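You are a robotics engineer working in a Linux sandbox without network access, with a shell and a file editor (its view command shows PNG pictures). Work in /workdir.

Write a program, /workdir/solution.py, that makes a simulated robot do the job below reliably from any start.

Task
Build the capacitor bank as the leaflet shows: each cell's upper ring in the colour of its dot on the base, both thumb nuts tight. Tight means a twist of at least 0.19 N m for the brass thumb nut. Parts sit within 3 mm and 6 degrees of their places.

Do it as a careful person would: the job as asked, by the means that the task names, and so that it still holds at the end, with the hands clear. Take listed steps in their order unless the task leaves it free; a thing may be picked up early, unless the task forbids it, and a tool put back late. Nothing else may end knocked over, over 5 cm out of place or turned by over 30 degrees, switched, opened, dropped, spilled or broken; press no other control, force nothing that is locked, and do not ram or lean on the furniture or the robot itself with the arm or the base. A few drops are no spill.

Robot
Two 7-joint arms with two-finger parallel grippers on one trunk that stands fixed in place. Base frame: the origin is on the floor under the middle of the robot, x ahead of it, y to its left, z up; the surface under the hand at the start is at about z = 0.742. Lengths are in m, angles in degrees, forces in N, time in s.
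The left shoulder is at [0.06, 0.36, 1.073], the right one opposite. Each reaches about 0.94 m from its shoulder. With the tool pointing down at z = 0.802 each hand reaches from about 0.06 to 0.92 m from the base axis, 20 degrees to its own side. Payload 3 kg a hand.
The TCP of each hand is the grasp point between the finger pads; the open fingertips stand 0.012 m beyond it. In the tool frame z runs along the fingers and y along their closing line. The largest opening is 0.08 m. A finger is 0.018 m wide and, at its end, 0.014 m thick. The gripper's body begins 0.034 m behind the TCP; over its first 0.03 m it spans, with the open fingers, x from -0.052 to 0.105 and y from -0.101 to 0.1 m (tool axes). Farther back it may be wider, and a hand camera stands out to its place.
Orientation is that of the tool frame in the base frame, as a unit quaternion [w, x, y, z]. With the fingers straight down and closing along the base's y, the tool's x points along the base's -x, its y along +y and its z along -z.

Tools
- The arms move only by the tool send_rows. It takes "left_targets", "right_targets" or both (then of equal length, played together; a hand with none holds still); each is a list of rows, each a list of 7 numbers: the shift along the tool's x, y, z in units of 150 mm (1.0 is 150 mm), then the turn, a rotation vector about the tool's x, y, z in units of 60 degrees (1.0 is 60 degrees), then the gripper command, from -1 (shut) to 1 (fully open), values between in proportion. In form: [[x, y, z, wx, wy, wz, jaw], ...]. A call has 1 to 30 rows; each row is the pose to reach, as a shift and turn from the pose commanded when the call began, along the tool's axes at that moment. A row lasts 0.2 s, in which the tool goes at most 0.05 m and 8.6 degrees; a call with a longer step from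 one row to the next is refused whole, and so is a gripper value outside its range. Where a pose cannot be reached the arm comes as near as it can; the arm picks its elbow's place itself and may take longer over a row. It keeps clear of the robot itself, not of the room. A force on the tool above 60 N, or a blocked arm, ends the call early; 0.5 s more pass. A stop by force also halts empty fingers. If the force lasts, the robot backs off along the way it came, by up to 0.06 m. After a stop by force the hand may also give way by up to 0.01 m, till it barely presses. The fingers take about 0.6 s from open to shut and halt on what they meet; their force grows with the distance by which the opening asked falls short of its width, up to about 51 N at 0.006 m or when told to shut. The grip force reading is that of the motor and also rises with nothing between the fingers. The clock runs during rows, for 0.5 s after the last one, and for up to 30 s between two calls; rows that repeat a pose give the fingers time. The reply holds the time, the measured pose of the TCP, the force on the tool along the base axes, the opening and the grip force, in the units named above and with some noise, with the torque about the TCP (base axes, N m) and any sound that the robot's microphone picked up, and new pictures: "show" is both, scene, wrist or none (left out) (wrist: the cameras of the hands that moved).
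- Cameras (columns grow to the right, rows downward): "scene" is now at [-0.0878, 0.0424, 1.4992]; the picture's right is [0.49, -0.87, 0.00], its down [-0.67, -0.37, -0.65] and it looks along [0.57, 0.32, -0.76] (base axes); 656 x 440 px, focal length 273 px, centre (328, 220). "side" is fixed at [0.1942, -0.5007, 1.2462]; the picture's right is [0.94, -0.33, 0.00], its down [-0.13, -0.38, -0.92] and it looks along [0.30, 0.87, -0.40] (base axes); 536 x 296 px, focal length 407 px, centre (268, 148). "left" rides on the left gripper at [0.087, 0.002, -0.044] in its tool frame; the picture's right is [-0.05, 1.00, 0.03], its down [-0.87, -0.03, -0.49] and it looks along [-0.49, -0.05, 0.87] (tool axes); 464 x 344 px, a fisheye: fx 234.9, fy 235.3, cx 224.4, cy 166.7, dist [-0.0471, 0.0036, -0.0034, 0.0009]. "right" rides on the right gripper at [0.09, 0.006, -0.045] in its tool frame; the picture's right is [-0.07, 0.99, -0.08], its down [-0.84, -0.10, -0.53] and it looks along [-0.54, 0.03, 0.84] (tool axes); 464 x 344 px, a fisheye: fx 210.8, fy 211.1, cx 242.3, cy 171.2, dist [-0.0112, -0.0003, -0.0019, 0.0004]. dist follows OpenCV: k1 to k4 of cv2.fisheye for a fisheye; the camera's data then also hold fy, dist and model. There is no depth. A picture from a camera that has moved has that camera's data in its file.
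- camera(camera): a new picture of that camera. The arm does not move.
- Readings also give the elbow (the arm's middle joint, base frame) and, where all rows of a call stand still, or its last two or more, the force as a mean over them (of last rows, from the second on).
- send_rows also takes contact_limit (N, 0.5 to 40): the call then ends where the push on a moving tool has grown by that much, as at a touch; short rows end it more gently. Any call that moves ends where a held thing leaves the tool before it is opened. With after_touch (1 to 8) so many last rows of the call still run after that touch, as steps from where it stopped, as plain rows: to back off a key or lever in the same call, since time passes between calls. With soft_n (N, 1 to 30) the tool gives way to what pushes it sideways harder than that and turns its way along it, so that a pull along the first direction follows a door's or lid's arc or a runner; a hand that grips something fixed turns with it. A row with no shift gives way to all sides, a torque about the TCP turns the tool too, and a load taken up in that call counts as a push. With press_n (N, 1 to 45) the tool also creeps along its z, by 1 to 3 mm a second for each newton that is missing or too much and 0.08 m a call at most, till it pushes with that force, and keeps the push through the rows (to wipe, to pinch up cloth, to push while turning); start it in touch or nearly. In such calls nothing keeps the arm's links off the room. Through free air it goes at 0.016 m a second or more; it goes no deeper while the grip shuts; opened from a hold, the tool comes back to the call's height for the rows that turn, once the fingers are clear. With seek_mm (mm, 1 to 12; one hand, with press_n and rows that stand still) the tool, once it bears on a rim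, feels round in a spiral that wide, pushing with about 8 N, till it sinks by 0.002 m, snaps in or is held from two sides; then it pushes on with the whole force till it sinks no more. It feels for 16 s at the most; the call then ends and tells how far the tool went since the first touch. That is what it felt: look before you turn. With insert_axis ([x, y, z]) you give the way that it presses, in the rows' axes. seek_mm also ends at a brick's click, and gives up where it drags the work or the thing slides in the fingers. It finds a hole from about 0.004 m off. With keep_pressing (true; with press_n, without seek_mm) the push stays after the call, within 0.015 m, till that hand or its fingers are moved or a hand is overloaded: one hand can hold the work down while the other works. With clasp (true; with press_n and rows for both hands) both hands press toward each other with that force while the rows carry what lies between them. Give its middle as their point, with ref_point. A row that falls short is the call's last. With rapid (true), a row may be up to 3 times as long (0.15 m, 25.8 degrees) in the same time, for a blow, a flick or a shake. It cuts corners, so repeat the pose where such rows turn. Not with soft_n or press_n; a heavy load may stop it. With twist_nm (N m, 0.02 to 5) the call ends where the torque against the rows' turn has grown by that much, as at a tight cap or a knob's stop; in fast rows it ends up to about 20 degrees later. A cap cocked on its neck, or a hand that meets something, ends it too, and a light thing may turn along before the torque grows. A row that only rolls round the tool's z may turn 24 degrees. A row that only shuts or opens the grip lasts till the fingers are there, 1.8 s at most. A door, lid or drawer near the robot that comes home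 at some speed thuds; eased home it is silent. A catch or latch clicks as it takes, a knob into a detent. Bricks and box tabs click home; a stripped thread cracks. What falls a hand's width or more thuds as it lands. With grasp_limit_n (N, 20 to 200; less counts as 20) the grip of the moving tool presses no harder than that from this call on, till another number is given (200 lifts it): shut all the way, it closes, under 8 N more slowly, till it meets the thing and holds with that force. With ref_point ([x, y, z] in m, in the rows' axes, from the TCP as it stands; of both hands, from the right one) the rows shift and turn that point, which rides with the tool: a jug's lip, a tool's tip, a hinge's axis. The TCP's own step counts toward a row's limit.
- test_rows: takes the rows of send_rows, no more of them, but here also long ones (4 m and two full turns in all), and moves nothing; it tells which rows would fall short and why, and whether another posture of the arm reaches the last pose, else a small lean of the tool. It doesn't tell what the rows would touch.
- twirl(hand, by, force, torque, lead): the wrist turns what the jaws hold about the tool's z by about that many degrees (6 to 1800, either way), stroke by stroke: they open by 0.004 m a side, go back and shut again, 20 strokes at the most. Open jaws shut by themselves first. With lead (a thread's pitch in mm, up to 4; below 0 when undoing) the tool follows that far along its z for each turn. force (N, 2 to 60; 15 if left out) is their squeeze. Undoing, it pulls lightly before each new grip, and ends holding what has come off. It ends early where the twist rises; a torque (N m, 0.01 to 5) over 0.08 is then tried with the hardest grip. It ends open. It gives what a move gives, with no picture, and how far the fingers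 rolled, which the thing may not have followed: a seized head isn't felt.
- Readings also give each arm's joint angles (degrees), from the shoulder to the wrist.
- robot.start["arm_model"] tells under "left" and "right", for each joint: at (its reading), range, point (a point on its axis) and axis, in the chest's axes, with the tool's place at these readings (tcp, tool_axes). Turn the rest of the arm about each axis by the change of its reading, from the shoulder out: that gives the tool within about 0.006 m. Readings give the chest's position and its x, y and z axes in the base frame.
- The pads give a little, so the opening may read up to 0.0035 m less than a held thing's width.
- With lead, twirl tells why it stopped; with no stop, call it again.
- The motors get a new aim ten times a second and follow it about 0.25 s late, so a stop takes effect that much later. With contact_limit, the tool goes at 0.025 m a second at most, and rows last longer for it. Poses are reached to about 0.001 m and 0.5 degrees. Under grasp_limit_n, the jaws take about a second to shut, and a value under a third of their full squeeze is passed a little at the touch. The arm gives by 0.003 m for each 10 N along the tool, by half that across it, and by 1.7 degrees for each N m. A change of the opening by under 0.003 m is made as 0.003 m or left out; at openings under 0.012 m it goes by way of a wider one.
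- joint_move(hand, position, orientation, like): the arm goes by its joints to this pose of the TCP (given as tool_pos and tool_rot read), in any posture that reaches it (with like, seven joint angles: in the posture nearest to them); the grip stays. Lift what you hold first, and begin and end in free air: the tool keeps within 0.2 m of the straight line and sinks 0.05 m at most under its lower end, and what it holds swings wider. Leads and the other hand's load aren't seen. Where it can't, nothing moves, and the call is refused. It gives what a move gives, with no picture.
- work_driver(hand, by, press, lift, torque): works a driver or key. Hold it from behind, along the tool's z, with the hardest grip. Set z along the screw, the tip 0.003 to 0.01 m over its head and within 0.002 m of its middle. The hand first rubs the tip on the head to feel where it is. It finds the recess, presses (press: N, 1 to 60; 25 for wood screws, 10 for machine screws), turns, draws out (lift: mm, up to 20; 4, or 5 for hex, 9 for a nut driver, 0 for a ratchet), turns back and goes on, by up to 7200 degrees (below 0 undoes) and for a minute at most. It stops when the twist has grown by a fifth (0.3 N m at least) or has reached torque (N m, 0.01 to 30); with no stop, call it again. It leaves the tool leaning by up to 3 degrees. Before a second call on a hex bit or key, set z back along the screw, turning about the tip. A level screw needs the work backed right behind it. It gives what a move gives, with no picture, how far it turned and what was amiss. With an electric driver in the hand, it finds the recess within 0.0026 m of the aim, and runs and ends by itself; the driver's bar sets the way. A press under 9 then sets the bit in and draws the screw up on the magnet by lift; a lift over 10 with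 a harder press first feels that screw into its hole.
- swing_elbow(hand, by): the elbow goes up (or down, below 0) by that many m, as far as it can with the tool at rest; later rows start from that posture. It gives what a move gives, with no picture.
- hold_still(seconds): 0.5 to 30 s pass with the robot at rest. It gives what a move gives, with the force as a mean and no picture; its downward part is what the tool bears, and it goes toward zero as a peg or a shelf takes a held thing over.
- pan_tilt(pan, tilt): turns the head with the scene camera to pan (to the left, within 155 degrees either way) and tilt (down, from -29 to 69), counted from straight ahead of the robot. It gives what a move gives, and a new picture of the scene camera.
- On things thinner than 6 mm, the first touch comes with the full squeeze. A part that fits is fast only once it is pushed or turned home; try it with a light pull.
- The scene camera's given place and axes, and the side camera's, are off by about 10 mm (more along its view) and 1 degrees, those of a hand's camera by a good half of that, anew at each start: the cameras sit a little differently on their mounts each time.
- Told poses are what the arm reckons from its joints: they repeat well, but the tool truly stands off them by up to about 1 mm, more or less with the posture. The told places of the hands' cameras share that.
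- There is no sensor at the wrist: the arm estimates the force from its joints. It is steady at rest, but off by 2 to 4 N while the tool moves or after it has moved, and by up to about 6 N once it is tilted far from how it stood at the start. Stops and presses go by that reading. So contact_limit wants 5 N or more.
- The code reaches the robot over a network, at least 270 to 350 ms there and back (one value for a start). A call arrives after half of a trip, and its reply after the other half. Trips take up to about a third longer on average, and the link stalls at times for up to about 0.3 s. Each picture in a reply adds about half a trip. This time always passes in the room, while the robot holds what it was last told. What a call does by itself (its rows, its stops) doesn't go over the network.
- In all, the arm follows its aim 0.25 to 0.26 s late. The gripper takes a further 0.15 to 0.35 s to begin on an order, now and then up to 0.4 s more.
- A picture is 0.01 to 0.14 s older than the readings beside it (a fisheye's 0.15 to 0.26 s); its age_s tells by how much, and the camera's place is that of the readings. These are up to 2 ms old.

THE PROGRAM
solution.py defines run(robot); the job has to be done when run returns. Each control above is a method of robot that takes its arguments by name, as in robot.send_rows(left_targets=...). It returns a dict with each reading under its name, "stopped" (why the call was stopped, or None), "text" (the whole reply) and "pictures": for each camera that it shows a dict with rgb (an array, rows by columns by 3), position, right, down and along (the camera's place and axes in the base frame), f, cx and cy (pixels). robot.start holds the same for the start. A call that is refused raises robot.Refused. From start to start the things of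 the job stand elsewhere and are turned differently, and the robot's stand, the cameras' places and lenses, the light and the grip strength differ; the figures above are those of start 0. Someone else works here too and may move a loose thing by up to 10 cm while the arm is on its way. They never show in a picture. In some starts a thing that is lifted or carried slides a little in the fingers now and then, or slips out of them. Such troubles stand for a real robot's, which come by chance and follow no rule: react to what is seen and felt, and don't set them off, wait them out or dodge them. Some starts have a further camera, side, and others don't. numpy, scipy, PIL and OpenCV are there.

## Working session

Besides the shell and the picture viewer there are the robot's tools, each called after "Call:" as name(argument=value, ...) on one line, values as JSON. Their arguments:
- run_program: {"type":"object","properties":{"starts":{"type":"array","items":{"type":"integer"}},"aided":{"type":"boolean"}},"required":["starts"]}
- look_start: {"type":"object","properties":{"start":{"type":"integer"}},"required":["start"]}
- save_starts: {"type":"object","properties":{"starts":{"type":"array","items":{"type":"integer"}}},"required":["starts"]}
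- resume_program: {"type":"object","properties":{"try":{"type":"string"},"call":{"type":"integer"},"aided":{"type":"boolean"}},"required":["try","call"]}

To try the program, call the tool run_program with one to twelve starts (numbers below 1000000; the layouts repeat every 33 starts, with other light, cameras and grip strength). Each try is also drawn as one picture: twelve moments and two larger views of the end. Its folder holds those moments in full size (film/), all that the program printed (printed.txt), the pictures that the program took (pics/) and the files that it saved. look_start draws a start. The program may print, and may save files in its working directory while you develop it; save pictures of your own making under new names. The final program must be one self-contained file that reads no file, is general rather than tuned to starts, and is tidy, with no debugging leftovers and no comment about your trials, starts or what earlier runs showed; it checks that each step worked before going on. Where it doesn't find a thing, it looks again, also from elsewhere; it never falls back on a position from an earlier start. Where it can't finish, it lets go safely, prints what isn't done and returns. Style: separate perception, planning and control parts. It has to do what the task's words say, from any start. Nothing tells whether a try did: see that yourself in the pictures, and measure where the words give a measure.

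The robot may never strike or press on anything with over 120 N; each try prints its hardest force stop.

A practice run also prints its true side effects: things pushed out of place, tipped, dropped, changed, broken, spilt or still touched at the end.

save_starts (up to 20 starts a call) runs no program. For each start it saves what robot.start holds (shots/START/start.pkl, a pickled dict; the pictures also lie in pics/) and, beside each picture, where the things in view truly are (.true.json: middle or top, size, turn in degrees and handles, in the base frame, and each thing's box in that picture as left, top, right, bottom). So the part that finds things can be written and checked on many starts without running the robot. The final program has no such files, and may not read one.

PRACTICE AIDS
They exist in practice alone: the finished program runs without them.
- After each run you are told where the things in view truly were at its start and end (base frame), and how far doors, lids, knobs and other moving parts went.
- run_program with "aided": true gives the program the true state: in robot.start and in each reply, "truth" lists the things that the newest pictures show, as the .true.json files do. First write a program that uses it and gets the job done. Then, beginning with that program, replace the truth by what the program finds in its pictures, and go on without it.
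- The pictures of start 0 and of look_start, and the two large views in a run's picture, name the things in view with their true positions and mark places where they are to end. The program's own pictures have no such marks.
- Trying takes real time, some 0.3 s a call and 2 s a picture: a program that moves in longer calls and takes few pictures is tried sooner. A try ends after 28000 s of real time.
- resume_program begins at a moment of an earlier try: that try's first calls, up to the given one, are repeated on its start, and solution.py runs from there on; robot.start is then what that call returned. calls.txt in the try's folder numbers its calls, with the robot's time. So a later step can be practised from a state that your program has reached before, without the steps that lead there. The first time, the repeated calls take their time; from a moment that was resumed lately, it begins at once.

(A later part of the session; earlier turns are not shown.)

```bash
cd /workdir && cat src/e_find.py src/f_aleaflet.py
```

```text
# ======================================================================================
# Perception: finding things
# ======================================================================================

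# How a part may rest: the tilt of its z and the height of its middle (mm).
STANCES = {"link": [(0, 3)], "frame": [(0, 4.5)], "bar": [(0, 4)], "cell": [(90, 17.5), (0, 39), (180, 39)],
           "red post": [(0, 11), (108, 7.7)], "black post": [(0, 11), (108, 7.7)], "nut": [(0, 6.5), (180, 6.5), (90, 13)]}
MAIN_PAINT = {"link": "copper", "frame": "dark", "bar": "white", "cell": "blue",
              "red post": "brass", "black post": "brass", "nut": "brass"}
GROUNDS = np.array([0, 14.5, 7, 22]) * MM  # the bench, the base or the board's rails, a flat part, the tray
SURE = 0.22


@dataclass
class Area:
    """A rectangle on the bench top: ranges of x and y in a level frame."""
    frame: np.ndarray
    x: tuple
    y: tuple

    def grid(self, step, heights=(0.0,)):
        return carry(self.frame, lattice(np.arange(*self.x, step), np.arange(*self.y, step), heights))

    def holds(self, points):
        x, y, _ = np.moveaxis(carry(inverse(self.frame), points), -1, 0)
        return (self.x[0] < x) & (x < self.x[1]) & (self.y[0] < y) & (y < self.y[1])


def best_views(views, point, count, screens=()):
    """The nearest views that look down on a point."""
    good = [v for v in views if angle_between(v.place - point, Z) < 66 and v.shows(point, screens)]
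    return sorted(good, key=lambda v: length(v.place - point))[:count]


def likeness(shape, frames, views, screens=(), swapped=False):
    """For each of a stack of poses, how well the colours there agree with each of the shape's paints (0 to 1)."""
    spots, paints = shape.painted_spots
    if swapped:
        paints = np.array([PAINTS.index({"red": "black", "black": "red"}.get(paint, paint)) for paint in PAINTS])[paints]
    points, normals = carry(frames, spots[:, 0]), spots[:, 1] @ frames[:, :3, :3].transpose(0, 2, 1)
    groups, agreed, total = np.equal.outer(paints, np.unique(paints)).astype(float), 0, 1e-6
    for view in views:
        looks, seen = view.paint_at(points, paints)
        weight = np.maximum((unit(view.place - points) * normals).sum(-1), 0) * (view.shows(points, screens) if screens else seen)
        agreed, total = agreed + (looks * weight) @ groups, total + weight @ groups
    return np.average(np.sqrt(agreed / total), -1, np.minimum(total, 8)) ** 2 if views else np.zeros(len(frames))


def colour_seeds(views, area, paint, solids, count):
    """Places in space that have this paint in the views that show them, the clearest first."""
    points = area.grid(5 * MM, np.array([6, 13, 20, 28, 37, 47, 58, 70, 84, 98, 112]) * MM)
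    total, weights, witnesses = 0, 2.0, 0
    for view in views:
        looks, seen = view.paint_at(points, PAINTS.index(paint))
        weight = seen / ((points - view.place) ** 2).sum(-1)
        total, weights, witnesses = total + looks * weight, weights + weight, witnesses + seen
    score = total / weights * (witnesses > 1)
    likely = score > 0.1
    score[likely] *= np.min([solid.distance(points[likely]) for solid in solids], axis=0) > 3 * MM
    return points[tuple(peaks(ndimage.gaussian_filter(score, (1.4, 1.4, 0.6)), (7, 7, 9), 0.2, count).T)]


def search_colours(shape, seed, tilt, lowest, views):
    """The pose near a seed, at this tilt and with its middle not under the lowest, whose colours agree best."""
    rng, reach = np.random.default_rng(1), length(shape.spots[:, 0], axis=1).max()
    spread = np.array([0.25 * reach, 0.25 * reach, 0.2 * reach, 25])
    trials = np.c_[seed + rng.normal(size=(250, 3)) * spread[:3], rng.uniform(0, 360, 250)]
    for _ in range(6):
        trials[:, 2] = np.maximum(trials[:, 2], lowest)
        frames = pose(trials[:, :3], turn(Z, trials[:, 3]) @ turn(X, tilt))
        scores = likeness(shape, frames, views)
        best, spread = np.argsort(-scores)[:8], spread * 0.65
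        trials = np.repeat(trials[best], 8, axis=0) + rng.normal(size=(64, 4)) * spread
    return scores[best[0]], frames[best[0]]


def guess_by_colour(kind, shape, views, area, solids):
    guesses = []
    for seed in colour_seeds(views, area, MAIN_PAINT[kind], solids, 14):
        near = best_views(views, seed, 4, solids)
        found = [search_colours(shape, seed, tilt, area.frame[2, 3] + height * shape.unit, near) for tilt, height in STANCES[kind]]
        guesses += [guess for score, guess in found if score > max(0.2, 0.6 * max(other for other, _ in found))]
    return guesses


def guess_by_outline(shape, paint, views, area, ground, yaws, count, step=2 * MM):
    """Level poses, standing so high over the bench, in which the edges and the paint of a flat top show best."""
    rim, face = shape.top
    points = area.grid(step, [ground + face[0, 2] - shape.spots[:, 0, 2].min()])[:, :, 0]
    edges, painted, weights = 0, 0, 2.0
    for view in views:
        colours, (looks, seen) = np.log(view.colours(points) + 10), view.paint_at(points, PAINTS.index(paint))
        slope = cv2.Sobel(colours, -1, 0, 1) + 1j * cv2.Sobel(colours, -1, 1, 0)
        weight = seen / ((points - view.place) ** 2).sum(-1)
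        edges = edges + weight * (slope ** 2).sum(-1) / ((abs(slope) ** 2).sum(-1) + 0.6)
        painted, weights = painted + weight * looks, weights + weight
    size = [fft.next_fast_len(n + 40) for n in edges.shape]
    edges, painted = (fft.fft2((image / weights).astype(np.complex64), size) for image in (edges, painted))

    def mean_under(spectrum, offsets, values):
        stencil = np.zeros_like(spectrum)
        np.add.at(stencil, tuple((np.rint(offsets[:, :2] / step).astype(int) % size).T), values)
        return fft.ifft2(spectrum * fft.fft2(stencil).conj()).real[:len(points), :points.shape[1]] / len(offsets)

    rotations = turn(Z, yaws)
    scores = [mean_under(edges, rim[:, 0] @ rotation.T, -(rim[:, 1] @ rotation.T @ [1, 1j, 0]) ** 2)
              * np.sqrt(abs(mean_under(painted, face @ rotation.T, 1)) + 0.03) for rotation in rotations]
    best = np.argmax(scores, 0)
    return [pose(points[i, j] - face[0, 2] * Z, area.frame[:3, :3] @ rotations[best[i, j]])
            for i, j in peaks(np.max(scores, 0), 7, 0.06, count)]


def settled(kind, shape, frame, bench):
    """The pose set exactly into its stance, and onto the bench, where it is nearly so."""
    axis = frame[:3, 2]
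    for tilt, height in STANCES[kind]:
        if abs(angle_between(axis, Z) - tilt) < (1.5 if kind in BEAMS else 5):
            frame = pose(frame[:3, 3], turn(unit(np.cross(Z, axis)), tilt - angle_between(axis, Z)) @ frame[:3, :3])
            if frame[2, 3] < bench + (height + 2.5) * shape.unit:
                frame[2, 3] = bench + height * shape.unit
    return frame


def sureness_of(shape, frame, support, views, screens):
    """From edges and colours; nil if the colours would agree better with red and black swapped."""
    screens = list(screens) + [solid.moved(frame) for solid in shape.solids]
    agreed, swapped = (likeness(shape, frame[None], views, screens, swap)[0] for swap in (False, True))
    return support ** 2 * np.sqrt(agreed) * (agreed > swapped - 1e-6)


def judge(kind, shape, guess, views, screens, bench):
    """Refines a guess in several views. Returns how sure it is that the part is there, and its pose."""
    frame, _ = fit(shape, guess, views, LEVEL * [1, 1, 8, 1, 1, 1], (6, 4, 3, 2) if kind == "cell" else (3, 2), screens)
    frame, support = fit(shape, settled(kind, shape, frame, bench), views, LEVEL, (2, 2), screens)
    if 0.4 < support < 0.8:
        tilted, more = fit(shape, frame, views, FREE, (4, 3, 3, 2, 2), screens)
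        if more > support + 0.1:
            frame, support = tilted, more - 0.05
    if kind == "cell" and not sureness_of(shape, frame, support, views, screens):
        frame = frame @ pose(rotation=turn(X, 180))
    return sureness_of(shape, frame, support, views, screens), settled(kind, shape, frame, bench)


def near_solids(solids, point, reach):
    return [solid for solid in solids if solid.distance(point) < reach]


def find_parts(kind, shape, views, area, solids, hints, thorough):
    """Candidates (sureness, pose) for parts of a kind; unless thorough, only as such parts are laid out."""
    guesses, found = list(hints), []
    if kind != "cell":
        yaws = {"frame": np.arange(-90, 90, 1.5), "bar": np.arange(-90, 90, 1.5), "link": np.arange(-90, 90, 6)}.get(kind, [0])
        for ground in GROUNDS if thorough else GROUNDS[:2 if kind == "link" else 1]:
            guesses += guess_by_outline(shape, MAIN_PAINT[kind], views, area, ground, yaws, 4 + COUNTS[kind])
    if kind == "cell" or (thorough and kind not in BEAMS):
        guesses += guess_by_colour(kind, shape, views, area, solids)
    for guess in guesses:
        screens = near_solids(solids, guess[:3, 3], 0.1 + max(SIZES[kind]) * MM / 2)
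        near = best_views(views, guess[:3, 3], 5, screens)
        if len(near) > 1 and likeness(shape, guess[None], near)[0] > 0.15:
            found.append(judge(kind, shape, guess, near, screens, area.frame[2, 3]))
    return found


def find_plate(shape, views, area, yaws):
    """The pose of a large dark plate that lies on the bench, or None."""
    guesses = guess_by_outline(shape, "dark", views, area, 0, yaws, 4, 3 * MM)
    fits = [fit(shape, guess, views, LEVEL, (6, 4, 3, 2)) for guess in guesses]
    frame, support = max(fits, key=lambda result: result[1], default=(None, 0))
    return frame if support > 0.35 else None


def print_agreement(views, frame, x_range, y_range):
    """How well the views agree on fine detail, for each point of a grid on the x-y plane of a frame."""
    total, squares, count = 0, 1e-3, 0
    for view in views:
        points, colours = level_map(view, frame, x_range, y_range, 4 * MM)
        grey = np.log(colours.mean(-1) + 10)
        seen = view.paint_at(points, 0)[1]
        detail = np.clip(cv2.GaussianBlur(grey, (0, 0), 0.8) - cv2.GaussianBlur(grey, (0, 0), 3), -0.1, 0.1) * seen
        total, squares, count = total + detail, squares + detail ** 2, count + seen
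    return (total ** 2 - squares) / (count * (count - 1) + 2)


def find_leaflet(views, mat):
    """The leaflet on its stand behind the mat, as a solid, or None: the plane in which the views agree on its print."""
    def plane(values):
        return mat @ pose(values[0] * Y, turn(Z, values[1]) @ turn(X, LEAFLET_LEAN))

    def agreement(values):
        return print_agreement(views, plane(values), (-0.26, 0.24), (0.02, 0.24)).mean()

    best = max(lattice(np.arange(0.08, 0.3, 0.012), np.arange(-20, 21, 5)).reshape(-1, 2), key=agreement)
    for share in (0.5, 0.3, 0.15):
        best = max(best + share * lattice([-0.012, 0, 0.012], [-5, 0, 5]).reshape(-1, 2), key=agreement)
    columns = print_agreement(views, plane(best), (-0.4, 0.4), (0.05, 0.26)).mean(1)
    printed, _ = ndimage.label(ndimage.binary_closing(columns > 0.3 * np.percentile(columns, 80), np.ones(9)))
    span = -0.4 + 4 * MM * np.flatnonzero(printed == np.argmax(np.bincount(printed, printed > 0)))
    half_width = np.ptp(span) / 2 + 8 * MM
    if not 0.12 < half_width < 0.3:
        return None
    return Solid(plane(best) @ pose([span.mean(), 0.72 * half_width, -0.08]), (half_width, 0.72 * half_width, 0.08))


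# ======================================================================================
# Perception: what is known of the bench
# ======================================================================================

@dataclass(eq=False)
class Part:
    kind: str
    frame: np.ndarray
    built_in: bool = False


class Scene:
    """The base, the fixtures round it, and the parts where they were last seen."""

    def __init__(self, base, scale):
        self.begin(base, scale)

    def begin(self, base, scale):
        """Knows of nothing but the base, and is wary of where the fixtures may be."""
        self.base, self.scale, self.unit = base, scale, scale * MM
        self.shapes, self.base_shape = kit_shapes(scale), base_shape(scale)
        self.mat = base @ pose(-BASE_HEIGHT * self.unit * Z)
        self.bench = self.mat[2, 3]
        self.area = Area(self.mat, (-0.55, 0.55), (-0.35, 0.3))
        self.parts, self.hints = [], []  # hints: places into which a part may have dropped
        self.fixtures = {"bench": self.block((-1, -0.35, -0.05), (1.5, 1, 0)),
                         "wall": self.block((-1, -1, -1), (-0.3, 1, 2)),
                         "tray": self.block((-0.4, -0.2, 0), (-0.17, 0.2, 0.09)),
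                         "instruments": self.block((0.38, -0.05, 0), (1.5, 1, 0.15)),
                         "leaflet": Solid(self.mat @ pose(0.06 * Y, turn(X, LEAFLET_LEAN)) @ pose(-0.2 * Z), (0.35, 0.38, 0.2))}

    def block(self, low, high):
        return Solid(self.mat @ pose(np.add(low, high) / 2), np.subtract(high, low) / 2)

    def around(self, point, reach):
        x, y, _ = carry(inverse(self.mat), point)
        return Area(self.mat, (x - reach, x + reach), (y - reach, y + reach))

    def solids_of(self, part):
        return [solid.moved(part.frame) for solid in self.shapes[part.kind].solids]

    def solids(self, without=None):
        return (list(self.fixtures.values()) + [solid.moved(self.base) for solid in self.base_shape.solids]
                + [solid for part in self.parts if part is not without for solid in self.solids_of(part)])

    def loose(self, kind):
        return [part for part in self.parts if part.kind == kind and not part.built_in]

    def is_on_bank(self, part):
        return (abs(carry(inverse(self.base), part.frame[:3, 3])[:2]) < self.base_shape.solids[0].half[:2]).all()

    def missing(self):
        return [kind for kind, count in COUNTS.items() if sum(part.kind == kind for part in self.parts) < count]

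    def find_fixtures(self, views):
        """Replaces the first wary guesses of the fixtures by what the views show. Tells whether all were found."""
        mat = find_plate(mat_shape(), views, self.area, np.arange(-30, 30, 0.5))
        if mat is None:
            return False
        self.mat = pose([*mat[:2, 3], self.bench], turn(Z, heading(mat[:3, 0])))
        self.area = Area(self.mat, (-0.45, 0.52), (-0.23, 0.42))
        self.fixtures.update({name: self.block(*corners) for name, corners in FURNITURE.items()})
        leaflet = find_leaflet(views, self.mat)
        self.fixtures["leaflet"] = leaflet or self.fixtures["leaflet"]
        return self.find_tray(views, self.area) and leaflet is not None

    def find_tray(self, views, area):
        shape = tray_shape(self.scale)
        tray = find_plate(shape, views, area, np.arange(0, 180, 2))
        if tray is not None:
            self.fixtures["tray"] = shape.solids[0].moved(tray)
        return tray is not None

    def add_board(self):
        """The links' board lies under their row."""
        links = np.array([part.frame[:3, 3] for part in self.parts if part.kind == "link"])
        links = links[links[:, 2] > self.bench + 8 * MM]
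        if len(links) > 1:
            along = np.linalg.svd(links - links.mean(0))[2][0]
            middle = links.mean(0) - (3 * self.unit + 0.01) * Z
            self.fixtures["board"] = Solid(pose(middle, turn(Z, heading(along))), (0.135, 0.02, 0.01))
            self.fixtures["board's foot"] = Solid(pose(middle - 7 * MM * Z, turn(Z, heading(along))), (0.14, 0.05, 0.01))

    def find_missing(self, views, area, thorough=False):
        """Adds the parts that are not known yet and show in the area."""
        for group in (["frame", "bar"], ["cell"], ["link"], ["nut", "red post", "black post"]):
            found = []
            for kind in [kind for kind in group if kind in self.missing()]:
                hints = [hint.frame for hint in self.hints if hint.kind == kind]
                found += [(sureness, Part(kind, frame))
                          for sureness, frame in find_parts(kind, self.shapes[kind], views, area, self.solids(), hints, thorough)]
            for sureness, part in sorted(found, key=lambda candidate: -candidate[0]):
                if sureness > SURE and part.kind in self.missing() and self.has_room(part):
                    self.parts.append(part)

    def has_room(self, part):
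        """Whether a part could be there, on the bench and without sharing its place with another."""
        for other in self.parts:
            rise = other.frame[2, 3] - part.frame[2, 3]
            if other is not part and abs(rise) < 0.025 and (other.kind == part.kind or other.kind not in BEAMS):
                inside = carry(part.frame, 0.6 * self.shapes[part.kind].spots[:, 0]) + rise * Z
                if np.mean(np.min([solid.distance(inside) for solid in self.solids_of(other)], 0) < 0) > 0.25:
                    return False
        return self.fixtures["bench"].distance(np.r_[part.frame[:2, 3], self.bench - 0.01]) < 0

    def screens(self, frame, without=None, reach=0.3):
        return near_solids(self.solids(without), frame[:3, 3], reach)

    def see_part(self, part, guess, views, spread, reaches):
        """How sure it is that the part is near a guess, and its pose there."""
        shape, screens = self.shapes[part.kind], self.screens(guess, part)
        frame, support = fit(shape, guess, views, spread, reaches, screens)
        trace("see", part.kind, shape, guess, frame, views, screens, support, sureness_of(shape, frame, support, views, screens))
        return sureness_of(shape, frame, support, views, screens), frame

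    def see_resting(self, part, view, height_doubt):
        """The pose of a part near where it was last seen, or None if the view doesn't show it there."""
        turns = part.kind in PLATES or abs(part.frame[2, 2]) < 0.9
        spread = np.array([5 * MM, 5 * MM, height_doubt, 0.05, 0.05, 5 if turns else 0.01])
        sureness, frame = max((self.see_part(part, part.frame, [view], spread, reaches) for reaches in (FINE, COARSE)), key=first)
        return frame if sureness > 0.8 * SURE else None

    def see_placed(self, part, place, views):
        """The pose of a part near its place, or None. It is taken to sit flat, unless the views speak against that."""
        flat_sureness, flat = self.see_part(part, place, views, SEATED, FINE)
        free_sureness, free = max((self.see_part(part, guess, views, FREE, FINE) for guess in (part.frame, shifted(place, 4 * MM * Z))), key=first)
        if max(flat_sureness, free_sureness) < 0.8 * SURE:
            return None
        return flat if flat_sureness > 0.72 * free_sureness else free

    def bank(self):
        """The base with all that is built on it, as one shape."""
        shape = Shape().join(self.base_shape, np.eye(4))
        for part in self.parts:
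            if part.built_in:
                shape.join(self.shapes[part.kind], inverse(self.base) @ part.frame)
        return shape

    def see_bank(self, views):
        """Brings the bank to where the views show it, and the views into line with it. Returns those that show it."""
        bank, seen = self.bank(), []
        screens = [solid for part in self.parts if not part.built_in for solid in self.solids_of(part)]
        for view in views:
            frame, support = fit(bank, self.base, [view], DRIFT, (7, 5, 3, 2, 2), screens, pose(view.tool[:3, 3]))
            trace("base", "base", bank, self.base, frame, [view], screens, support, 0)
            if support > 0.5:
                seen.append((view, frame))
        if seen:
            self.move_base(np.mean([frame for _, frame in seen], axis=0))
        for view, frame in seen:
            view.drift = self.base @ inverse(frame) @ view.drift
        return [view for view, _ in seen]

    def find_bank(self, views):
        """Finds the bank, also if it has been moved a long way. Returns the views that show it."""
        for view in views:
            found = find_base(view, self.base[:3, 3], 0.28)
            if found and abs(found[1] / self.scale - 1) < 0.03 and not is_near(found[0], self.base, 3 * MM):
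                self.move_base(found[0])
        return self.see_bank(views)

    def move_base(self, frame):
        """The base can only slide on the bench; it takes along what is built on it."""
        frame = pose([*frame[:2, 3], self.base[2, 3]], turn(Z, heading(frame[:3, 0])))
        for part in self.parts:
            if part.built_in:
                part.frame = frame @ inverse(self.base) @ part.frame
        self.base = frame

    def see_held(self, part, held, slack, view):
        """The pose of a part in the tool's frame, or None.

        Between the pads it can only slide and swivel, and twist by the slack of a grip that is askew.
        """
        shape, tool, screens = self.shapes[part.kind], view.tool, self.screens(view.tool, part, 0.12)
        spread, best = np.array([3 * MM, (0.3 + 0.1 * slack) * MM, 3 * MM, 0.3 + slack, 6, 0.3 + slack]), (0, held)
        slides = lattice([-6 * MM, 0, 6 * MM], [0], [-4 * MM, 0, 4 * MM, 8 * MM], [0], [-16, -8, 0, 8, 16], [0]).reshape(-1, 6)
        guesses = np.array([nudged(tool @ held, slide, tool) for slide in slides])
        for guess in [tool @ held, *guesses[np.argsort(-likeness(shape, guesses, [view]))[:12]]]:
            frame, support = fit(shape, guess, [view], spread, (20, 14, *COARSE) if slack > 3 else COARSE, screens, tool)
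            best = max(best, (support, frame), key=first)
            if support > 0.7:
                break
        trace("held", part.kind, shape, tool @ held, best[1], [view], screens, best[0], 0)
        return inverse(tool) @ best[1] if best[0] > 0.45 else None

    def review(self, views, area, carried):
        """Forgets the loose parts that these views should show and don't, and finds what is missing in the area."""
        self.find_bank(views)
        if area.holds(self.fixtures["tray"].frame[:3, 3]):
            self.find_tray(views, self.around(self.fixtures["tray"].frame[:3, 3], 0.24))
        for part in [part for part in self.parts if not part.built_in and part not in carried and area.holds(part.frame[:3, 3])]:
            screens = self.screens(part.frame, part)
            near = best_views(views, part.frame[:3, 3], 4, screens)
            if len(near) > 1:
                sureness, part.frame = judge(part.kind, self.shapes[part.kind], part.frame, near, screens, self.bench)
                if sureness < SURE:
                    self.parts.remove(part)
        for thorough in (False, True):
            self.find_missing(views, area, thorough)


def trace(*args):
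    pass


# ======================================================================================
# Planning: the leaflet
# ======================================================================================

@dataclass(eq=False)
class Slot:
    """A part's place in the bank (mm, in the base's frame)."""
    name: str
    kind: str
    x: float
    z: float
    ledges: tuple  # how far over its place the part meets things that it may catch on, from the top down
    guides: dict = field(default_factory=dict)  # the slots whose parts it has to fit, and how closely it follows each
    tilt: float = 0
    part: Part = None

    def pose(self, scene):
        return scene.base @ pose(np.array([self.x, 0, self.z]) * scene.unit, turn(X, self.tilt))

    def aim(self, scene):
        """Its pose, moved to suit where its guides really are."""
        shift, skew = np.zeros(3), 0.0
        for guide, share in self.guides.items():
            local, lever = inverse(scene.base) @ guide.part.frame, (self.x - guide.x) * scene.unit
            shift += share * np.array([local[0, 3] - guide.x * scene.unit, local[1, 3], 0])
            if guide.kind in PLATES:
                shift += share * lever * local[1, 0] / local[0, 0] * Y
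            elif lever:
                skew -= share * np.degrees(local[1, 3] / lever)
        return shifted(self.pose(scene), scene.base[:3, :3] @ shift) @ pose(rotation=turn(Z, skew))

    def miss(self, scene, frame):
        """How far a pose is from the slot: across, in height at its worse end, and in degrees."""
        local = inverse(self.pose(scene)) @ frame
        skew = 90 - abs(90 - angle_between(local[:3, 0], X)) if self.kind in PLATES else 0
        height = frame[2, 3] - self.pose(scene)[2, 3] + length(frame[2, :2] * SIZES[self.kind][:2]) * scene.unit / 2
        return length(local[:2, 3]), height, max(skew, angle_between(local[:3, 2], Z))

    def fits(self, scene, part, leeway=1):
        return part.kind == self.kind and (np.abs(self.miss(scene, part.frame)) / leeway < [2.7 * MM, 2.4 * MM, 5]).all()


def leaflet_steps():
    """The leaflet's steps in their order; within a step the order is free."""
    low_links = [Slot(f"lower link {k + 1}", "link", x, 3, (POCKET_HEIGHT,)) for k, x in enumerate(POCKETS)]
    frame = Slot("cell frame", "frame", 0, SPACER_HEIGHT + 4.5, (ROD_HEIGHT - SPACER_HEIGHT,))
    cells = [Slot(f"cell {k + 1}", "cell", x, 40, (17, 5), {frame: 0.6}, 180 * (k % 2)) for k, x in enumerate(SEATS)]
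    top_links = [Slot(f"upper link {k + 1}", "link", PITCH * (2 * k - 1), 77, (5,), dict.fromkeys(cells[2 * k + 1:2 * k + 3], 0.4))
                 for k in range(2)]
    posts = [Slot(kind, kind, cell.x, 85, (5,), {cell: 0.6}) for kind, cell in (("red post", cells[0]), ("black post", cells[5]))]
    bar = Slot("clamp bar", "bar", 0, 84, (ROD_HEIGHT - 80,), dict.fromkeys(posts, 0.15))
    nuts = [Slot(f"{end} thumb nut", "nut", x, 94.5, (ROD_HEIGHT - 88,)) for end, x in zip(("left", "right"), RODS)]
    return [low_links, [frame], cells, top_links, posts, [bar], nuts]
```

```bash
cd /workdir && cat src/f_kin.py src/g_plan.py
```

```text
# ======================================================================================
# Planning: reach and clearance
# ======================================================================================

class Kinematics:
    """One arm's joints. All methods take stacks of joint vectors or poses."""

    def __init__(self, model, chest):
        self.rest = np.radians(model["at"])
        self.low, self.high = np.radians(np.array(model["range"]) + [2, -2]).T
        self.low[3] = np.radians(28)  # the stretched elbow
        self.points, self.axes = np.array(model["point"]) + chest, unit(np.array(model["axis"]))
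        self.tool = pose(np.array(model["tcp"]) + chest, Rotation.from_matrix(np.array(model["tool_axes"]).T).as_matrix())
        self.shoulder, self.sense = self.points[0], np.sign(self.axes[0, 2])
        self.wrist = carry(inverse(self.tool), self.points[5])
        self.span = length(self.forward(self.low[None])[1][0, 5] - self.shoulder)

    def forward(self, joints):
        """The tool's poses, and a point and the direction of each joint's axis."""
        frames, points, axes = np.tile(np.eye(4), (len(joints), 1, 1)), [], []
        for point, axis, change in zip(self.points, self.axes, (joints - self.rest).T[:, :, None, None]):
            points.append(frames[:, :3, :3] @ point + frames[:, :3, 3])
            axes.append(frames[:, :3, :3] @ axis)
            cross = np.cross(np.eye(3), axis)
            frames[:, :3, :3] = frames[:, :3, :3] @ (np.eye(3) + np.sin(change) * cross + (1 - np.cos(change)) * (cross @ cross))
            frames[:, :3, 3] = points[-1] - frames[:, :3, :3] @ point
        return frames @ self.tool, np.stack(points, 1), np.stack(axes, 1)

    def plain_posture(self, tools):
        """Elbow up, the arm pointing at the tool and the wrist turned to suit it."""
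        bearing = np.arctan2(*(tools[:, :2, 3] - self.shoulder[:2]).T[::-1])
        upright = tools[:, :3, :3] @ TOOL_DOWN
        yaw = np.arctan2(upright[:, 1, 0] - upright[:, 0, 1], upright[:, 0, 0] + upright[:, 1, 1])
        middle = (self.low[6] + self.high[6]) / 2
        joints = np.tile(np.radians([0, 30, 0, 110, 0, 40, 0]), (len(tools), 1))
        joints[:, 0] = self.sense * bearing
        joints[:, 6] = (self.sense * (bearing - yaw) - middle + np.pi) % (2 * np.pi) - np.pi + middle
        return joints

    def shortfall(self, tools):
        """By how much the stretched arm is too short for each tool pose, however the wrist is turned."""
        shoulder = carry(inverse(tools), [self.shoulder])[:, 0]
        return np.hypot(length(shoulder[:, :2], axis=1) - length(self.wrist[:2]), shoulder[:, 2] - self.wrist[2]) - self.span

    def solve(self, tools, seed=None, rounds=60):
        """Joint vectors for the tool poses, and which of them reach their pose."""
        joints = self.plain_posture(tools) if seed is None else np.broadcast_to(seed, (len(tools), 7))
        joints, within = np.clip(joints, self.low, self.high), self.shortfall(tools) < 0
        busy = np.flatnonzero(within)
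        for _ in range(rounds):
            if not len(busy):
                break
            now, points, axes = self.forward(joints[busy])
            swing = Rotation.from_matrix(tools[busy, :3, :3] @ now[:, :3, :3].transpose(0, 2, 1)).as_rotvec()
            error = np.c_[tools[busy, :3, 3] - now[:, :3, 3], 0.3 * swing]
            slopes = np.concatenate([np.cross(axes, now[:, None, :3, 3] - points), 0.3 * axes], axis=2)
            room = np.minimum(joints[busy] - self.low, self.high - joints[busy])
            eased = slopes * np.clip(room / 0.35, 0.05, 1)[..., None]
            step = (eased @ np.linalg.solve(slopes.transpose(0, 2, 1) @ eased + 1e-5 * np.eye(6), error[..., None]))[..., 0]
            step /= np.maximum(1, np.abs(step).max(1, keepdims=True) / 0.25)
            joints[busy] = np.clip(joints[busy] + step, self.low, self.high)
            busy = busy[length(error, axis=1) > 0.2 * MM]
        return joints, within & ~np.isin(np.arange(len(tools)), busy)

    def spare(self, joints):
        """Degrees left to the nearest joint limit."""
        return np.degrees(np.minimum(joints - self.low, self.high - joints).min(-1))

    def link_balls(self, joints):
        """The arm from elbow to wrist as balls: their centres for each joint vector, and radii."""
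        tools, points, axes = self.forward(joints)
        elbow, wrist, head, along = points[:, 3], points[:, 5], points[:, 6], tools[:, :3, 2]
        head = head + along * np.sum((wrist - head) * along, axis=1, keepdims=True)
        forearm = wrist + axes[:, 4] * np.sum((elbow - wrist) * axes[:, 4], axis=1, keepdims=True)
        bulge = 0.075 * self.sense * axes[:, 5]
        balls = [(head - 0.035 * along, 0.05), (head, 0.05), (wrist, 0.058), (wrist + bulge / 2, 0.058),
                 (elbow + 0.05 * axes[:, 3], 0.07), (elbow - 0.05 * axes[:, 3], 0.07), (points[:, 2], 0.07)]
        balls += [(wrist + share * (forearm - wrist), 0.062) for share in (0.55, 0.7, 0.85)]
        balls += [(wrist + share * (forearm - wrist) + (1 - share) * bulge, 0.055) for share in (0, 0.14, 0.28, 0.42)]
        return np.stack([centre for centre, _ in balls], 1), np.array([radius for _, radius in balls])


AMPLE = 0.04


def ball_clearance(solids, centres, radii):
    """For each set of balls, its least distance to the solids, capped at AMPLE."""
    least = np.full(len(centres), AMPLE)
    for solid in solids:
        least = np.minimum(least, (solid.distance(centres) - radii).min(1))
    return least


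def clearance(solids, frames, balls):
    """The least distance to the solids of a body made of balls, at each of a stack of poses."""
    least = np.full(len(frames), AMPLE)
    _, groups = np.unique(np.floor(balls[:, :3] / 0.04), axis=0, return_inverse=True)
    clusters = [balls[groups.ravel() == k] for k in range(groups.max() + 1)]
    middles = np.array([cluster[:, :3].mean(0) for cluster in clusters])
    radii = np.array([(length(c[:, :3] - m, axis=1) + c[:, 3]).max() for c, m in zip(clusters, middles)])
    middles = carry(frames, middles)
    for solid in solids:
        bounds = solid.distance(middles) - radii
        for k in np.flatnonzero((bounds < least[:, None]).any(0)):
            near = np.flatnonzero((bounds[:, k] < least) & (least > -5 * MM))
            if len(near):
                exact = solid.distance(carry(frames[near], clusters[k][:, :3])) - clusters[k][:, 3]
                least[near] = np.minimum(least[near], exact.min(1))
    return least


# ======================================================================================
# Planning: grips, transfers, outlooks and routes
# ======================================================================================

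GAPS = np.array([14, 10, 7, 4]) * MM  # how much wider than a part the fingers may open


@dataclass
class Grip:
    """A way to hold a part: the tool's pose in the part's frame. Only a final grip can build the part in."""
    tool: np.ndarray
    width: float
    cost: float
    final: bool = True


def grips_for(kind, shape, eye):
    mm, (long, wide, thick) = shape.unit, np.array(SIZES[kind]) * shape.unit

    def from_above(lowest, pitch, x=0.0, yaw=0):
        height = lowest + FINGERTIP * np.cos(np.radians(pitch)) + 9 * MM * abs(np.sin(np.radians(pitch)))
        return pose([x, 0, height], tool_rotation(yaw, pitch))

    if kind == "cell":
        grips = [Grip(pose(along * mm * Z, tool_rotation(0, pitch)) @ pose(-short * MM * Z), wide, 0.004 * abs(along) + 0.2 * short)
                 for pitch in range(-175, 180, 10) for along in (-26, -16, 0, 16, 26) for short in (2, 7)]
        grips += [Grip(pose(rotation=turn(Y, pitch)) @ pose(20 * mm * Z, TOOL_DOWN), wide, 0.3) for pitch in (0, 180)]
        grips += [Grip(pose(rotation=turn(X, side)) @ pose((9 * mm + FINGERTIP) * Z, TOOL_DOWN), CELL_BODY * mm + MM, 3, False) for side in (90, -90)]
    elif kind == "nut":
        grips = [Grip(from_above(-1.5 * mm, pitch), wide, abs(pitch) / 90, pitch == 0) for pitch in range(-50, 51, 10)]
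    elif kind not in PLATES:
        grips = [Grip(from_above(-4 * mm, pitch), 9.8 * mm, abs(pitch) / 90) for pitch in range(-64, 65, 8)]
    elif kind == "link":
        grips = [Grip(from_above(0.3 * MM - thick / 2, pitch), wide, abs(pitch) / 15) for pitch in range(-30, 31, 10)]
        grips += [Grip(from_above(0.3 * MM - thick / 2, pitch, yaw=90), long, 1.5, False) for pitch in range(-30, 46, 15)]
    else:
        grips = [Grip(from_above(1.5 * MM - thick / 2, pitch, x * MM), wide, abs(pitch) / 15 + abs(x) / 40)
                 for pitch in range(-30, 31, 10) for x in range(-42, 43, 7)]
    if kind == "frame":  # with a finger in each of the middle holes
        grips += [Grip(from_above(1.5 * MM - thick / 2, pitch, yaw=90), 10 * mm, 1 + abs(pitch) / 15) for pitch in (-10, 0, 10)]
    clear = clearance(shape.solids, np.array([grip.tool for grip in grips]), PALM) > 5 * MM
    if kind == "bar":  # one of its holes has to show, or a slide along it would go unseen
        hole = np.array([[SEATS[5] + x, 0, 4] for x in (-7, 10)]) * mm
        clear &= [eye.shows(carry(inverse(grip.tool), hole), wide).all() for grip in grips]
    return list(itertools.compress(grips, clear))


@dataclass
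class Stations:
    """For each grip, the best way for one arm to hold a part that is at some pose."""
    grips: list
    costs: np.ndarray
    tools: np.ndarray


@dataclass
class Transfer:
    """One arm takes a part and sets it down: into its slot or, with no slot, on the bench to be taken anew."""
    cost: float
    arm: "Arm"
    part: Part
    grip: Grip
    take: np.ndarray
    leave: np.ndarray
    slot: Slot = None
    tries: int = 0  # troubles since the part was taken
    spin: np.ndarray = None  # which way round the part goes into its slot

    def __lt__(self, other):
        return self.cost < other.cost

    def holds_as_planned(self):
        return is_near(inverse(self.arm.held), self.grip.tool, 4 * MM)


def finger_gaps(solids, tools, width):
    """How much wider than a part the fingers can open at each tool pose, with some room left round them."""
    gaps = np.zeros(len(tools))
    for gap in GAPS:
        if not gaps.all():
            gaps[gaps == 0] = gap * (clearance(solids, shifted(tools[gaps == 0], 3 * MM * Z), finger_balls(width + gap, gap / 4)) > 0)
    return gaps


def way_out(tool):
    """The steepest direction in which open fingers slide off a part."""
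    return unit(Z - tool[2, 1] * tool[:3, 1])


def squeeze_cost(room, least, plenty):
    return np.where(room < least, np.inf, (1 - ramp(room, least, plenty)) ** 2)


def slots_for(part, parts, slots):
    """The slots that a part may have: a cell leaves those alone that standing cells fit as they stand."""
    slots = [slot for slot in slots if slot.kind == part.kind]

    def spare(tilt):
        standing = [other for other in parts if other is not part and abs(angle_between(other.frame[:3, 2], Z) - tilt) < 30]
        return sum(slot.tilt == tilt for slot in slots) > len(standing)

    return [slot for slot in slots if part.kind != "cell" or spare(slot.tilt)] or slots


class Planner:
    """Chooses how the arms reach things, by trying out many poses of the tool."""

    def __init__(self, scene, arms):
        self.scene, self.arms = scene, arms
        self.failures = []  # tool poses that did not work
        self.random = np.random.default_rng(0)

    def obstacles(self, without=None):
        columns = [Solid(pose(arm.kinematics.shoulder - 0.2 * Z), (0.1, 0.1, 0.3), True) for arm in self.arms]
        return self.scene.solids(without) + columns

    @lru_cache(maxsize=None)
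    def grips(self, arm, kind):
        return grips_for(kind, self.scene.shapes[kind], arm.eye)

    def posture_costs(self, arm, tools, solids, least_room):
        """How awkward each tool pose is for the arm (infinite: out of reach), and the joints for it."""
        joints, reached = arm.kinematics.solve(tools)
        costs = (2 * squeeze_cost(arm.kinematics.spare(joints), -1, 18) + 0.3 * joints[:, 2] ** 2
                 + 3 * squeeze_cost(ball_clearance(solids, *arm.kinematics.link_balls(joints)), least_room, AMPLE))
        return np.where(reached, costs, np.inf), joints

    def pose_costs(self, arm, tools, width, gap, solids):
        """How awkward it is to come down to each tool pose, for a part of this width and the gap wished for."""
        tests = [lambda t: np.where(angle_between(t[:, :3, 2], -Z) < 66, (angle_between(t[:, :3, 2], -Z) / 50) ** 2, np.inf),
                 lambda t: np.where(arm.kinematics.shortfall(t) < 0, 0, np.inf),
                 lambda t: np.where(clearance(solids, shifted(t, 1.5 * MM * Z), finger_balls(width + GAPS[-1])) > 0.2 * MM, 0, np.inf),
                 lambda t: 3 * squeeze_cost(clearance(solids, t, PALM), 1.5 * MM, 14 * MM),
                 lambda t: 4 * squeeze_cost(finger_gaps(solids, t, width), MM, gap),
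                 lambda t: self.posture_costs(arm, t, solids, 3 * MM)[0],
                 lambda t: 0.3 * self.posture_costs(arm, shifted(t, 0.1 * Z), solids, 3 * MM)[0]]
        costs = np.zeros(len(tools))
        for test in tests:
            if np.isfinite(costs).any():
                costs[np.isfinite(costs)] += test(tools[np.isfinite(costs)])
        for failed in self.failures:
            costs += 4 * (1 - ramp(length(carry(tools, PALM[::200, :3]) - carry(failed, PALM[::200, :3]), axis=-1).max(1), 0.01, 0.08))
        return costs

    def allows(self, plan, tool):
        """Whether the arm of a transfer can let go at another pose than planned."""
        return np.isfinite(self.pose_costs(plan.arm, tool[None], plan.grip.width, GAPS[2], self.obstacles(plan.part))[0])

    def stations(self, arm, grips, part, frame, taking):
        """Tries every grip in every way in which it fits the part at this pose, and a little askew for taking it."""
        solids, spins = self.obstacles(part), pose(rotation=turn(Z, np.arange(0, 360, 180 if part.kind in PLATES else 10)))
        tools = frame @ spins @ np.array([grip.tool for grip in grips])[:, None]
        axis, skews = Z, np.zeros(1)
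        if taking and part.kind == "cell" and abs(frame[2, 2]) < 0.5:
            skews = np.array([0, -14, 14, -27, 27])
        elif taking and part.kind in PLATES:
            axis, skews = frame[:3, 0], np.array([0, -4, 4, -9, 9])
        tools = np.concatenate([pose(tools[..., :3, 3], turn(axis, skew) @ tools[..., :3, :3]) for skew in skews], axis=1)
        costs = np.repeat(8 * (skews != 0) + 3 * abs(skews) / max(skews.max(), 1), len(spins)) + np.zeros((len(grips), 1))
        widths = np.array([grip.width for grip in grips])
        for width in np.unique(widths):
            chosen, gap = widths == width, GAPS[0 if taking else 2]
            costs[chosen] += self.pose_costs(arm, tools[chosen].reshape(-1, 4, 4), width, gap, solids).reshape(-1, costs.shape[1])
        if not taking:  # the dots show best from in front of the base
            costs += 0.2 * (1 + tools[..., :3, 0] @ self.scene.base[:3, 1])
        best = np.arange(len(grips)), costs.argmin(1)
        return Stations(grips, costs[best], tools[best])

    def both_arms(self, part, frame, taking):
        return {arm: self.stations(arm, self.grips(arm, part.kind), part, frame, taking) for arm in self.arms}

    @staticmethod
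    def cheapest(part, takes, leaves, slot):
        """The best transfer, given the arms' stations at its two ends."""
        options = []
        for arm, take in takes.items():
            costs = take.costs + leaves[arm].costs + [grip.cost if grip.final or not slot else np.inf for grip in take.grips]
            k = int(np.argmin(costs))
            options.append(Transfer(costs[k] + 0.4 * arm.parked, arm, part, take.grips[k], take.tools[k], leaves[arm].tools[k], slot))
        return min(options)

    def into_slots(self, part, takes, goals):
        return min(self.cheapest(part, takes, leaves, slot) for slot, leaves in goals.items())

    def transfer(self, wishes):
        """The best way of one of the parts into one of its slots, by way of a free spot on the bench if need be."""
        leaves, options = {}, []
        for part, slots in wishes.items():
            leaves.update({slot: self.both_arms(part, slot.pose(self.scene), False) for slot in slots if slot not in leaves})
            takes, goals = self.both_arms(part, part.frame, True), {slot: leaves[slot] for slot in slots}
            options.append((min(stations.costs.min() for stations in takes.values()), part, takes, goals))
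        best = min(self.into_slots(*option[1:]) for option in options)
        for least, part, takes, goals in sorted(options, key=first):
            for tried, spot in enumerate(self.free_spots(part) if best.cost > least + 7 else []):
                onward = self.into_slots(part, self.both_arms(part, spot, True), goals).cost + 2
                if onward + least < best.cost:
                    relay = self.cheapest(part, takes, self.both_arms(part, spot, False), None)
                    best = min(best, replace(relay, cost=relay.cost + onward))
                if best.cost < least + 7 + 0.5 * tried:
                    break
        return best

    def choose(self, slots):
        """The next transfer toward these slots.

        What lies loose on the bank goes first; then come lying cells, while there is room to tip them in.
        """
        scene, parts = self.scene, [part for kind in dict.fromkeys(slot.kind for slot in slots) for part in self.scene.loose(kind)]

        def rank(part):
            return not scene.is_on_bank(part), abs(part.frame[2, 2]) > 0.5

        for _, group in itertools.groupby(sorted(parts, key=rank), rank):
            plan = self.transfer({part: slots_for(part, parts, slots) for part in group})
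            if np.isfinite(plan.cost):
                return plan
        raise Trouble(f"no {slots[0].kind} can be brought into its place")

    def onward(self, plan, slots):
        """A new way for a part as it now lies in the fingers: into one of the slots, or else to a free spot."""
        arm, part, grips = plan.arm, plan.part, [replace(plan.grip, tool=inverse(plan.arm.held))]

        def way_to(frame, slot):
            takes = {arm: Stations(grips, np.zeros(1), plan.take[None])}
            return self.cheapest(part, takes, {arm: self.stations(arm, grips, part, frame, False)}, slot)

        planned = [] if plan.slot else [plan.leave @ inverse(plan.grip.tool)]
        for ways, most in (([way_to(slot.pose(self.scene), slot) for slot in slots if slot.kind == part.kind], np.inf), ([way_to(spot, None) for spot in planned], 4),
                           ((way_to(spot, None) for spot in self.free_spots(part)), np.inf)):
            best = min(ways, default=None)
            if best and best.cost < most:
                return replace(best, tries=plan.tries)
        raise Trouble(f"there is no place to set the {part.kind} down")

    def free_spots(self, part):
        """Poses in which a part could rest for a while: on the mat, the roomiest and handiest first, or in the tray."""
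        scene, (tilt, height) = self.scene, STANCES[part.kind][0]
        points = Area(scene.mat, (-0.3, 0.36), (-0.15, 0.15)).grid(0.01, [height * scene.unit]).reshape(-1, 3)
        yaws = {"cell": [90, 270, 60, 300, 120, 240, 0, 180], "link": [0, 45, 90, 135]}.get(part.kind, [0])
        frames = pose(points[:, None], scene.mat[:3, :3] @ turn(Z, yaws) @ turn(X, tilt)).reshape(-1, 4, 4)
        others = [solid for solid in scene.solids(part) if solid is not scene.fixtures["bench"]]
        spans = np.array([length(frames[:, :2, 3] - arm.kinematics.shoulder[:2], axis=1) for arm in self.arms])
        costs = (3 * squeeze_cost(clearance(others, frames, scene.shapes[part.kind].balls[::4]), 8 * MM, AMPLE)
                 + 10 * ((spans - 0.55) ** 2).sum(0) + 0.05 * np.tile(np.arange(len(yaws)), len(points)))
        for _ in range(12):
            if np.isfinite(costs.min()):
                spot = frames[np.argmin(costs)]
                yield spot
                costs += 3 * (length(frames[:, :3, 3] - spot[:3, 3], axis=1) < 0.07) * (abs(frames - spot)[:, :3, :3].max((1, 2)) < 0.1)
        tray = scene.fixtures["tray"]
        for x, y, _ in tray.holes if part.kind == "cell" else []:
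            point = np.r_[carry(tray.frame, [x, y, 0])[:2], scene.bench + CELL_IN_TRAY * scene.unit]
            if all(length((other.frame[:3, 3] - point)[:2]) > 0.058 for other in scene.parts if other is not part):
                yield from pose(point, turn(X, [0, 180]))

    def outlooks(self, arm, points, heights):
        """Free poses from which the camera sees all the points: their costs, the tool's poses and the joints."""
        count, middle, solids, draw = 4000, points.mean(0), self.obstacles(), self.random.uniform
        tools = pose(middle + draw([-0.22, -0.22, heights[0]], [0.22, 0.22, heights[1]], (count, 3)),
                     tool_rotation(heading(middle - arm.kinematics.shoulder) + draw(-110, 110, count), draw(-35, 35, count), draw(-25, 25, count)))
        tools = tools[arm.eye.shows(carry(inverse(tools), points), MAX_OPENING).all(1)]
        tools = tools[angle_between((tools @ arm.eye.mount)[:, None, :3, 3] - points, Z).max(1) < 57][:900]
        tools = tools[clearance(solids, tools, np.vstack([PALM, finger_balls(MAX_OPENING)])) > 0.025]
        if not len(tools):
            return np.zeros(0), tools, np.zeros((0, 7))
        costs, joints = self.posture_costs(arm, tools, solids, 0.025)
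        return costs[costs < 1.5], tools[costs < 1.5], joints[costs < 1.5]

    def views_of(self, arm, point, reach, height, count):
        """Up to so many stops (tool pose, joints) from which the camera sees a point from different sides."""
        costs, tools, joints = self.outlooks(arm, point + reach * np.array([X, Y, -X, -Y]), (height - 0.02, height + 0.02))
        sides, stops, now = (tools @ arm.eye.mount)[:, :3, 3] - point, [], arm.joints
        costs = costs + (angle_between(sides, Z) / 35) ** 2
        for _ in range(min(count, len(tools))):
            k = np.argmin(costs + 0.4 * abs(joints - now).max(1))
            stops.append((tools[k], joints[k]))
            costs, now = costs + 4 * ramp(angle_between(sides, sides[k]), 42, 0), joints[k]
        return stops

    def calibration_stops(self, arm, count):
        sized = resized(self.scene.base, self.scene.scale)
        dots = np.vstack([carry(sized, DOTS[::5] * MM) + 0.018 * side for side in (X, Y, -X, -Y)] + [carry(sized, DOTS * MM)])
        _, tools, joints = self.outlooks(arm, dots, (0.14, 0.28))
        chosen = most_telling(arm.eye, tools, sized, count) if len(tools) else []
        return [(tools[k], joints[k]) for k in sorted(chosen, key=lambda k: joints[k, 6])]

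    def standoff(self, arm, tool, body, without):
        """A stop over a tool pose, where the hand and its load are above the work and well clear of everything."""
        lowest = (carry(tool, body[:, :3])[:, 2] - body[:, 3]).min()
        level = self.scene.base[2, 3] + ROD_HEIGHT * self.scene.unit + 0.03
        offsets = lattice(*[[0, -0.03, 0.03, -0.06, 0.06]] * 2, [0, 0.04, 0.08]).reshape(-1, 3)
        tools, solids = shifted(tool, offsets + max(level - lowest, 0) * Z), self.obstacles(without)
        costs, joints = self.posture_costs(arm, tools, solids, 0)
        costs += 15 * length(offsets, axis=1) + 20 * (1 - ramp(clearance(solids, tools, body), 0, 0.025))
        if not np.isfinite(costs.min()):
            raise Trouble("there is no room for the arm")
        return tools[np.argmin(costs)], joints[np.argmin(costs)]

    def route(self, arm, stop, body, without):
        """Stops (tool pose, joints) between which the joints can swing straight, ending at the given one."""
        kinematics, solids = arm.kinematics, self.obstacles(without)

        def room(start, end):
            path = np.linspace(start, end, 3 + int(np.degrees(abs(end - start).max()) / 4))
            return np.minimum(clearance(solids, kinematics.forward(path)[0], body), ball_clearance(solids, *kinematics.link_balls(path)))

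        direct = room(arm.joints, stop[1])
        needed = min(0.018, direct[0] - 2 * MM, direct[-1] - 2 * MM)
        if direct.min() >= needed:
            return [stop]
        seeds = arm.joints + self.random.uniform(0.2, 0.8, (80, 1)) * (stop[1] - arm.joints)
        offsets = self.random.uniform([-1, -1, 0], [1, 1, 1], (80, 3)) * np.linspace(0.04, 0.25, 80)[:, None]
        tools = shifted(kinematics.forward(seeds)[0], offsets)
        joints, reached = kinematics.solve(tools, seeds)
        for via in zip(tools[reached], joints[reached]):
            if room(arm.joints, via[1]).min() >= needed and room(via[1], stop[1]).min() >= needed:
                return [via, stop]
        raise Trouble("there is no clear way for the arm")

    def parking(self, arm):
        """A stop high in front of the arm's own shoulder, out of the other arm's way."""
        ahead = heading(self.scene.mat[:3, 1]) - 5 if arm.side == "left" else -25
        tool = pose(arm.kinematics.shoulder + turn(Z, ahead) @ [0.32, 0, 0.3], tool_rotation(ahead + 80 * (arm.side == "left")))
        return tool, arm.kinematics.solve(tool[None])[0][0]
```

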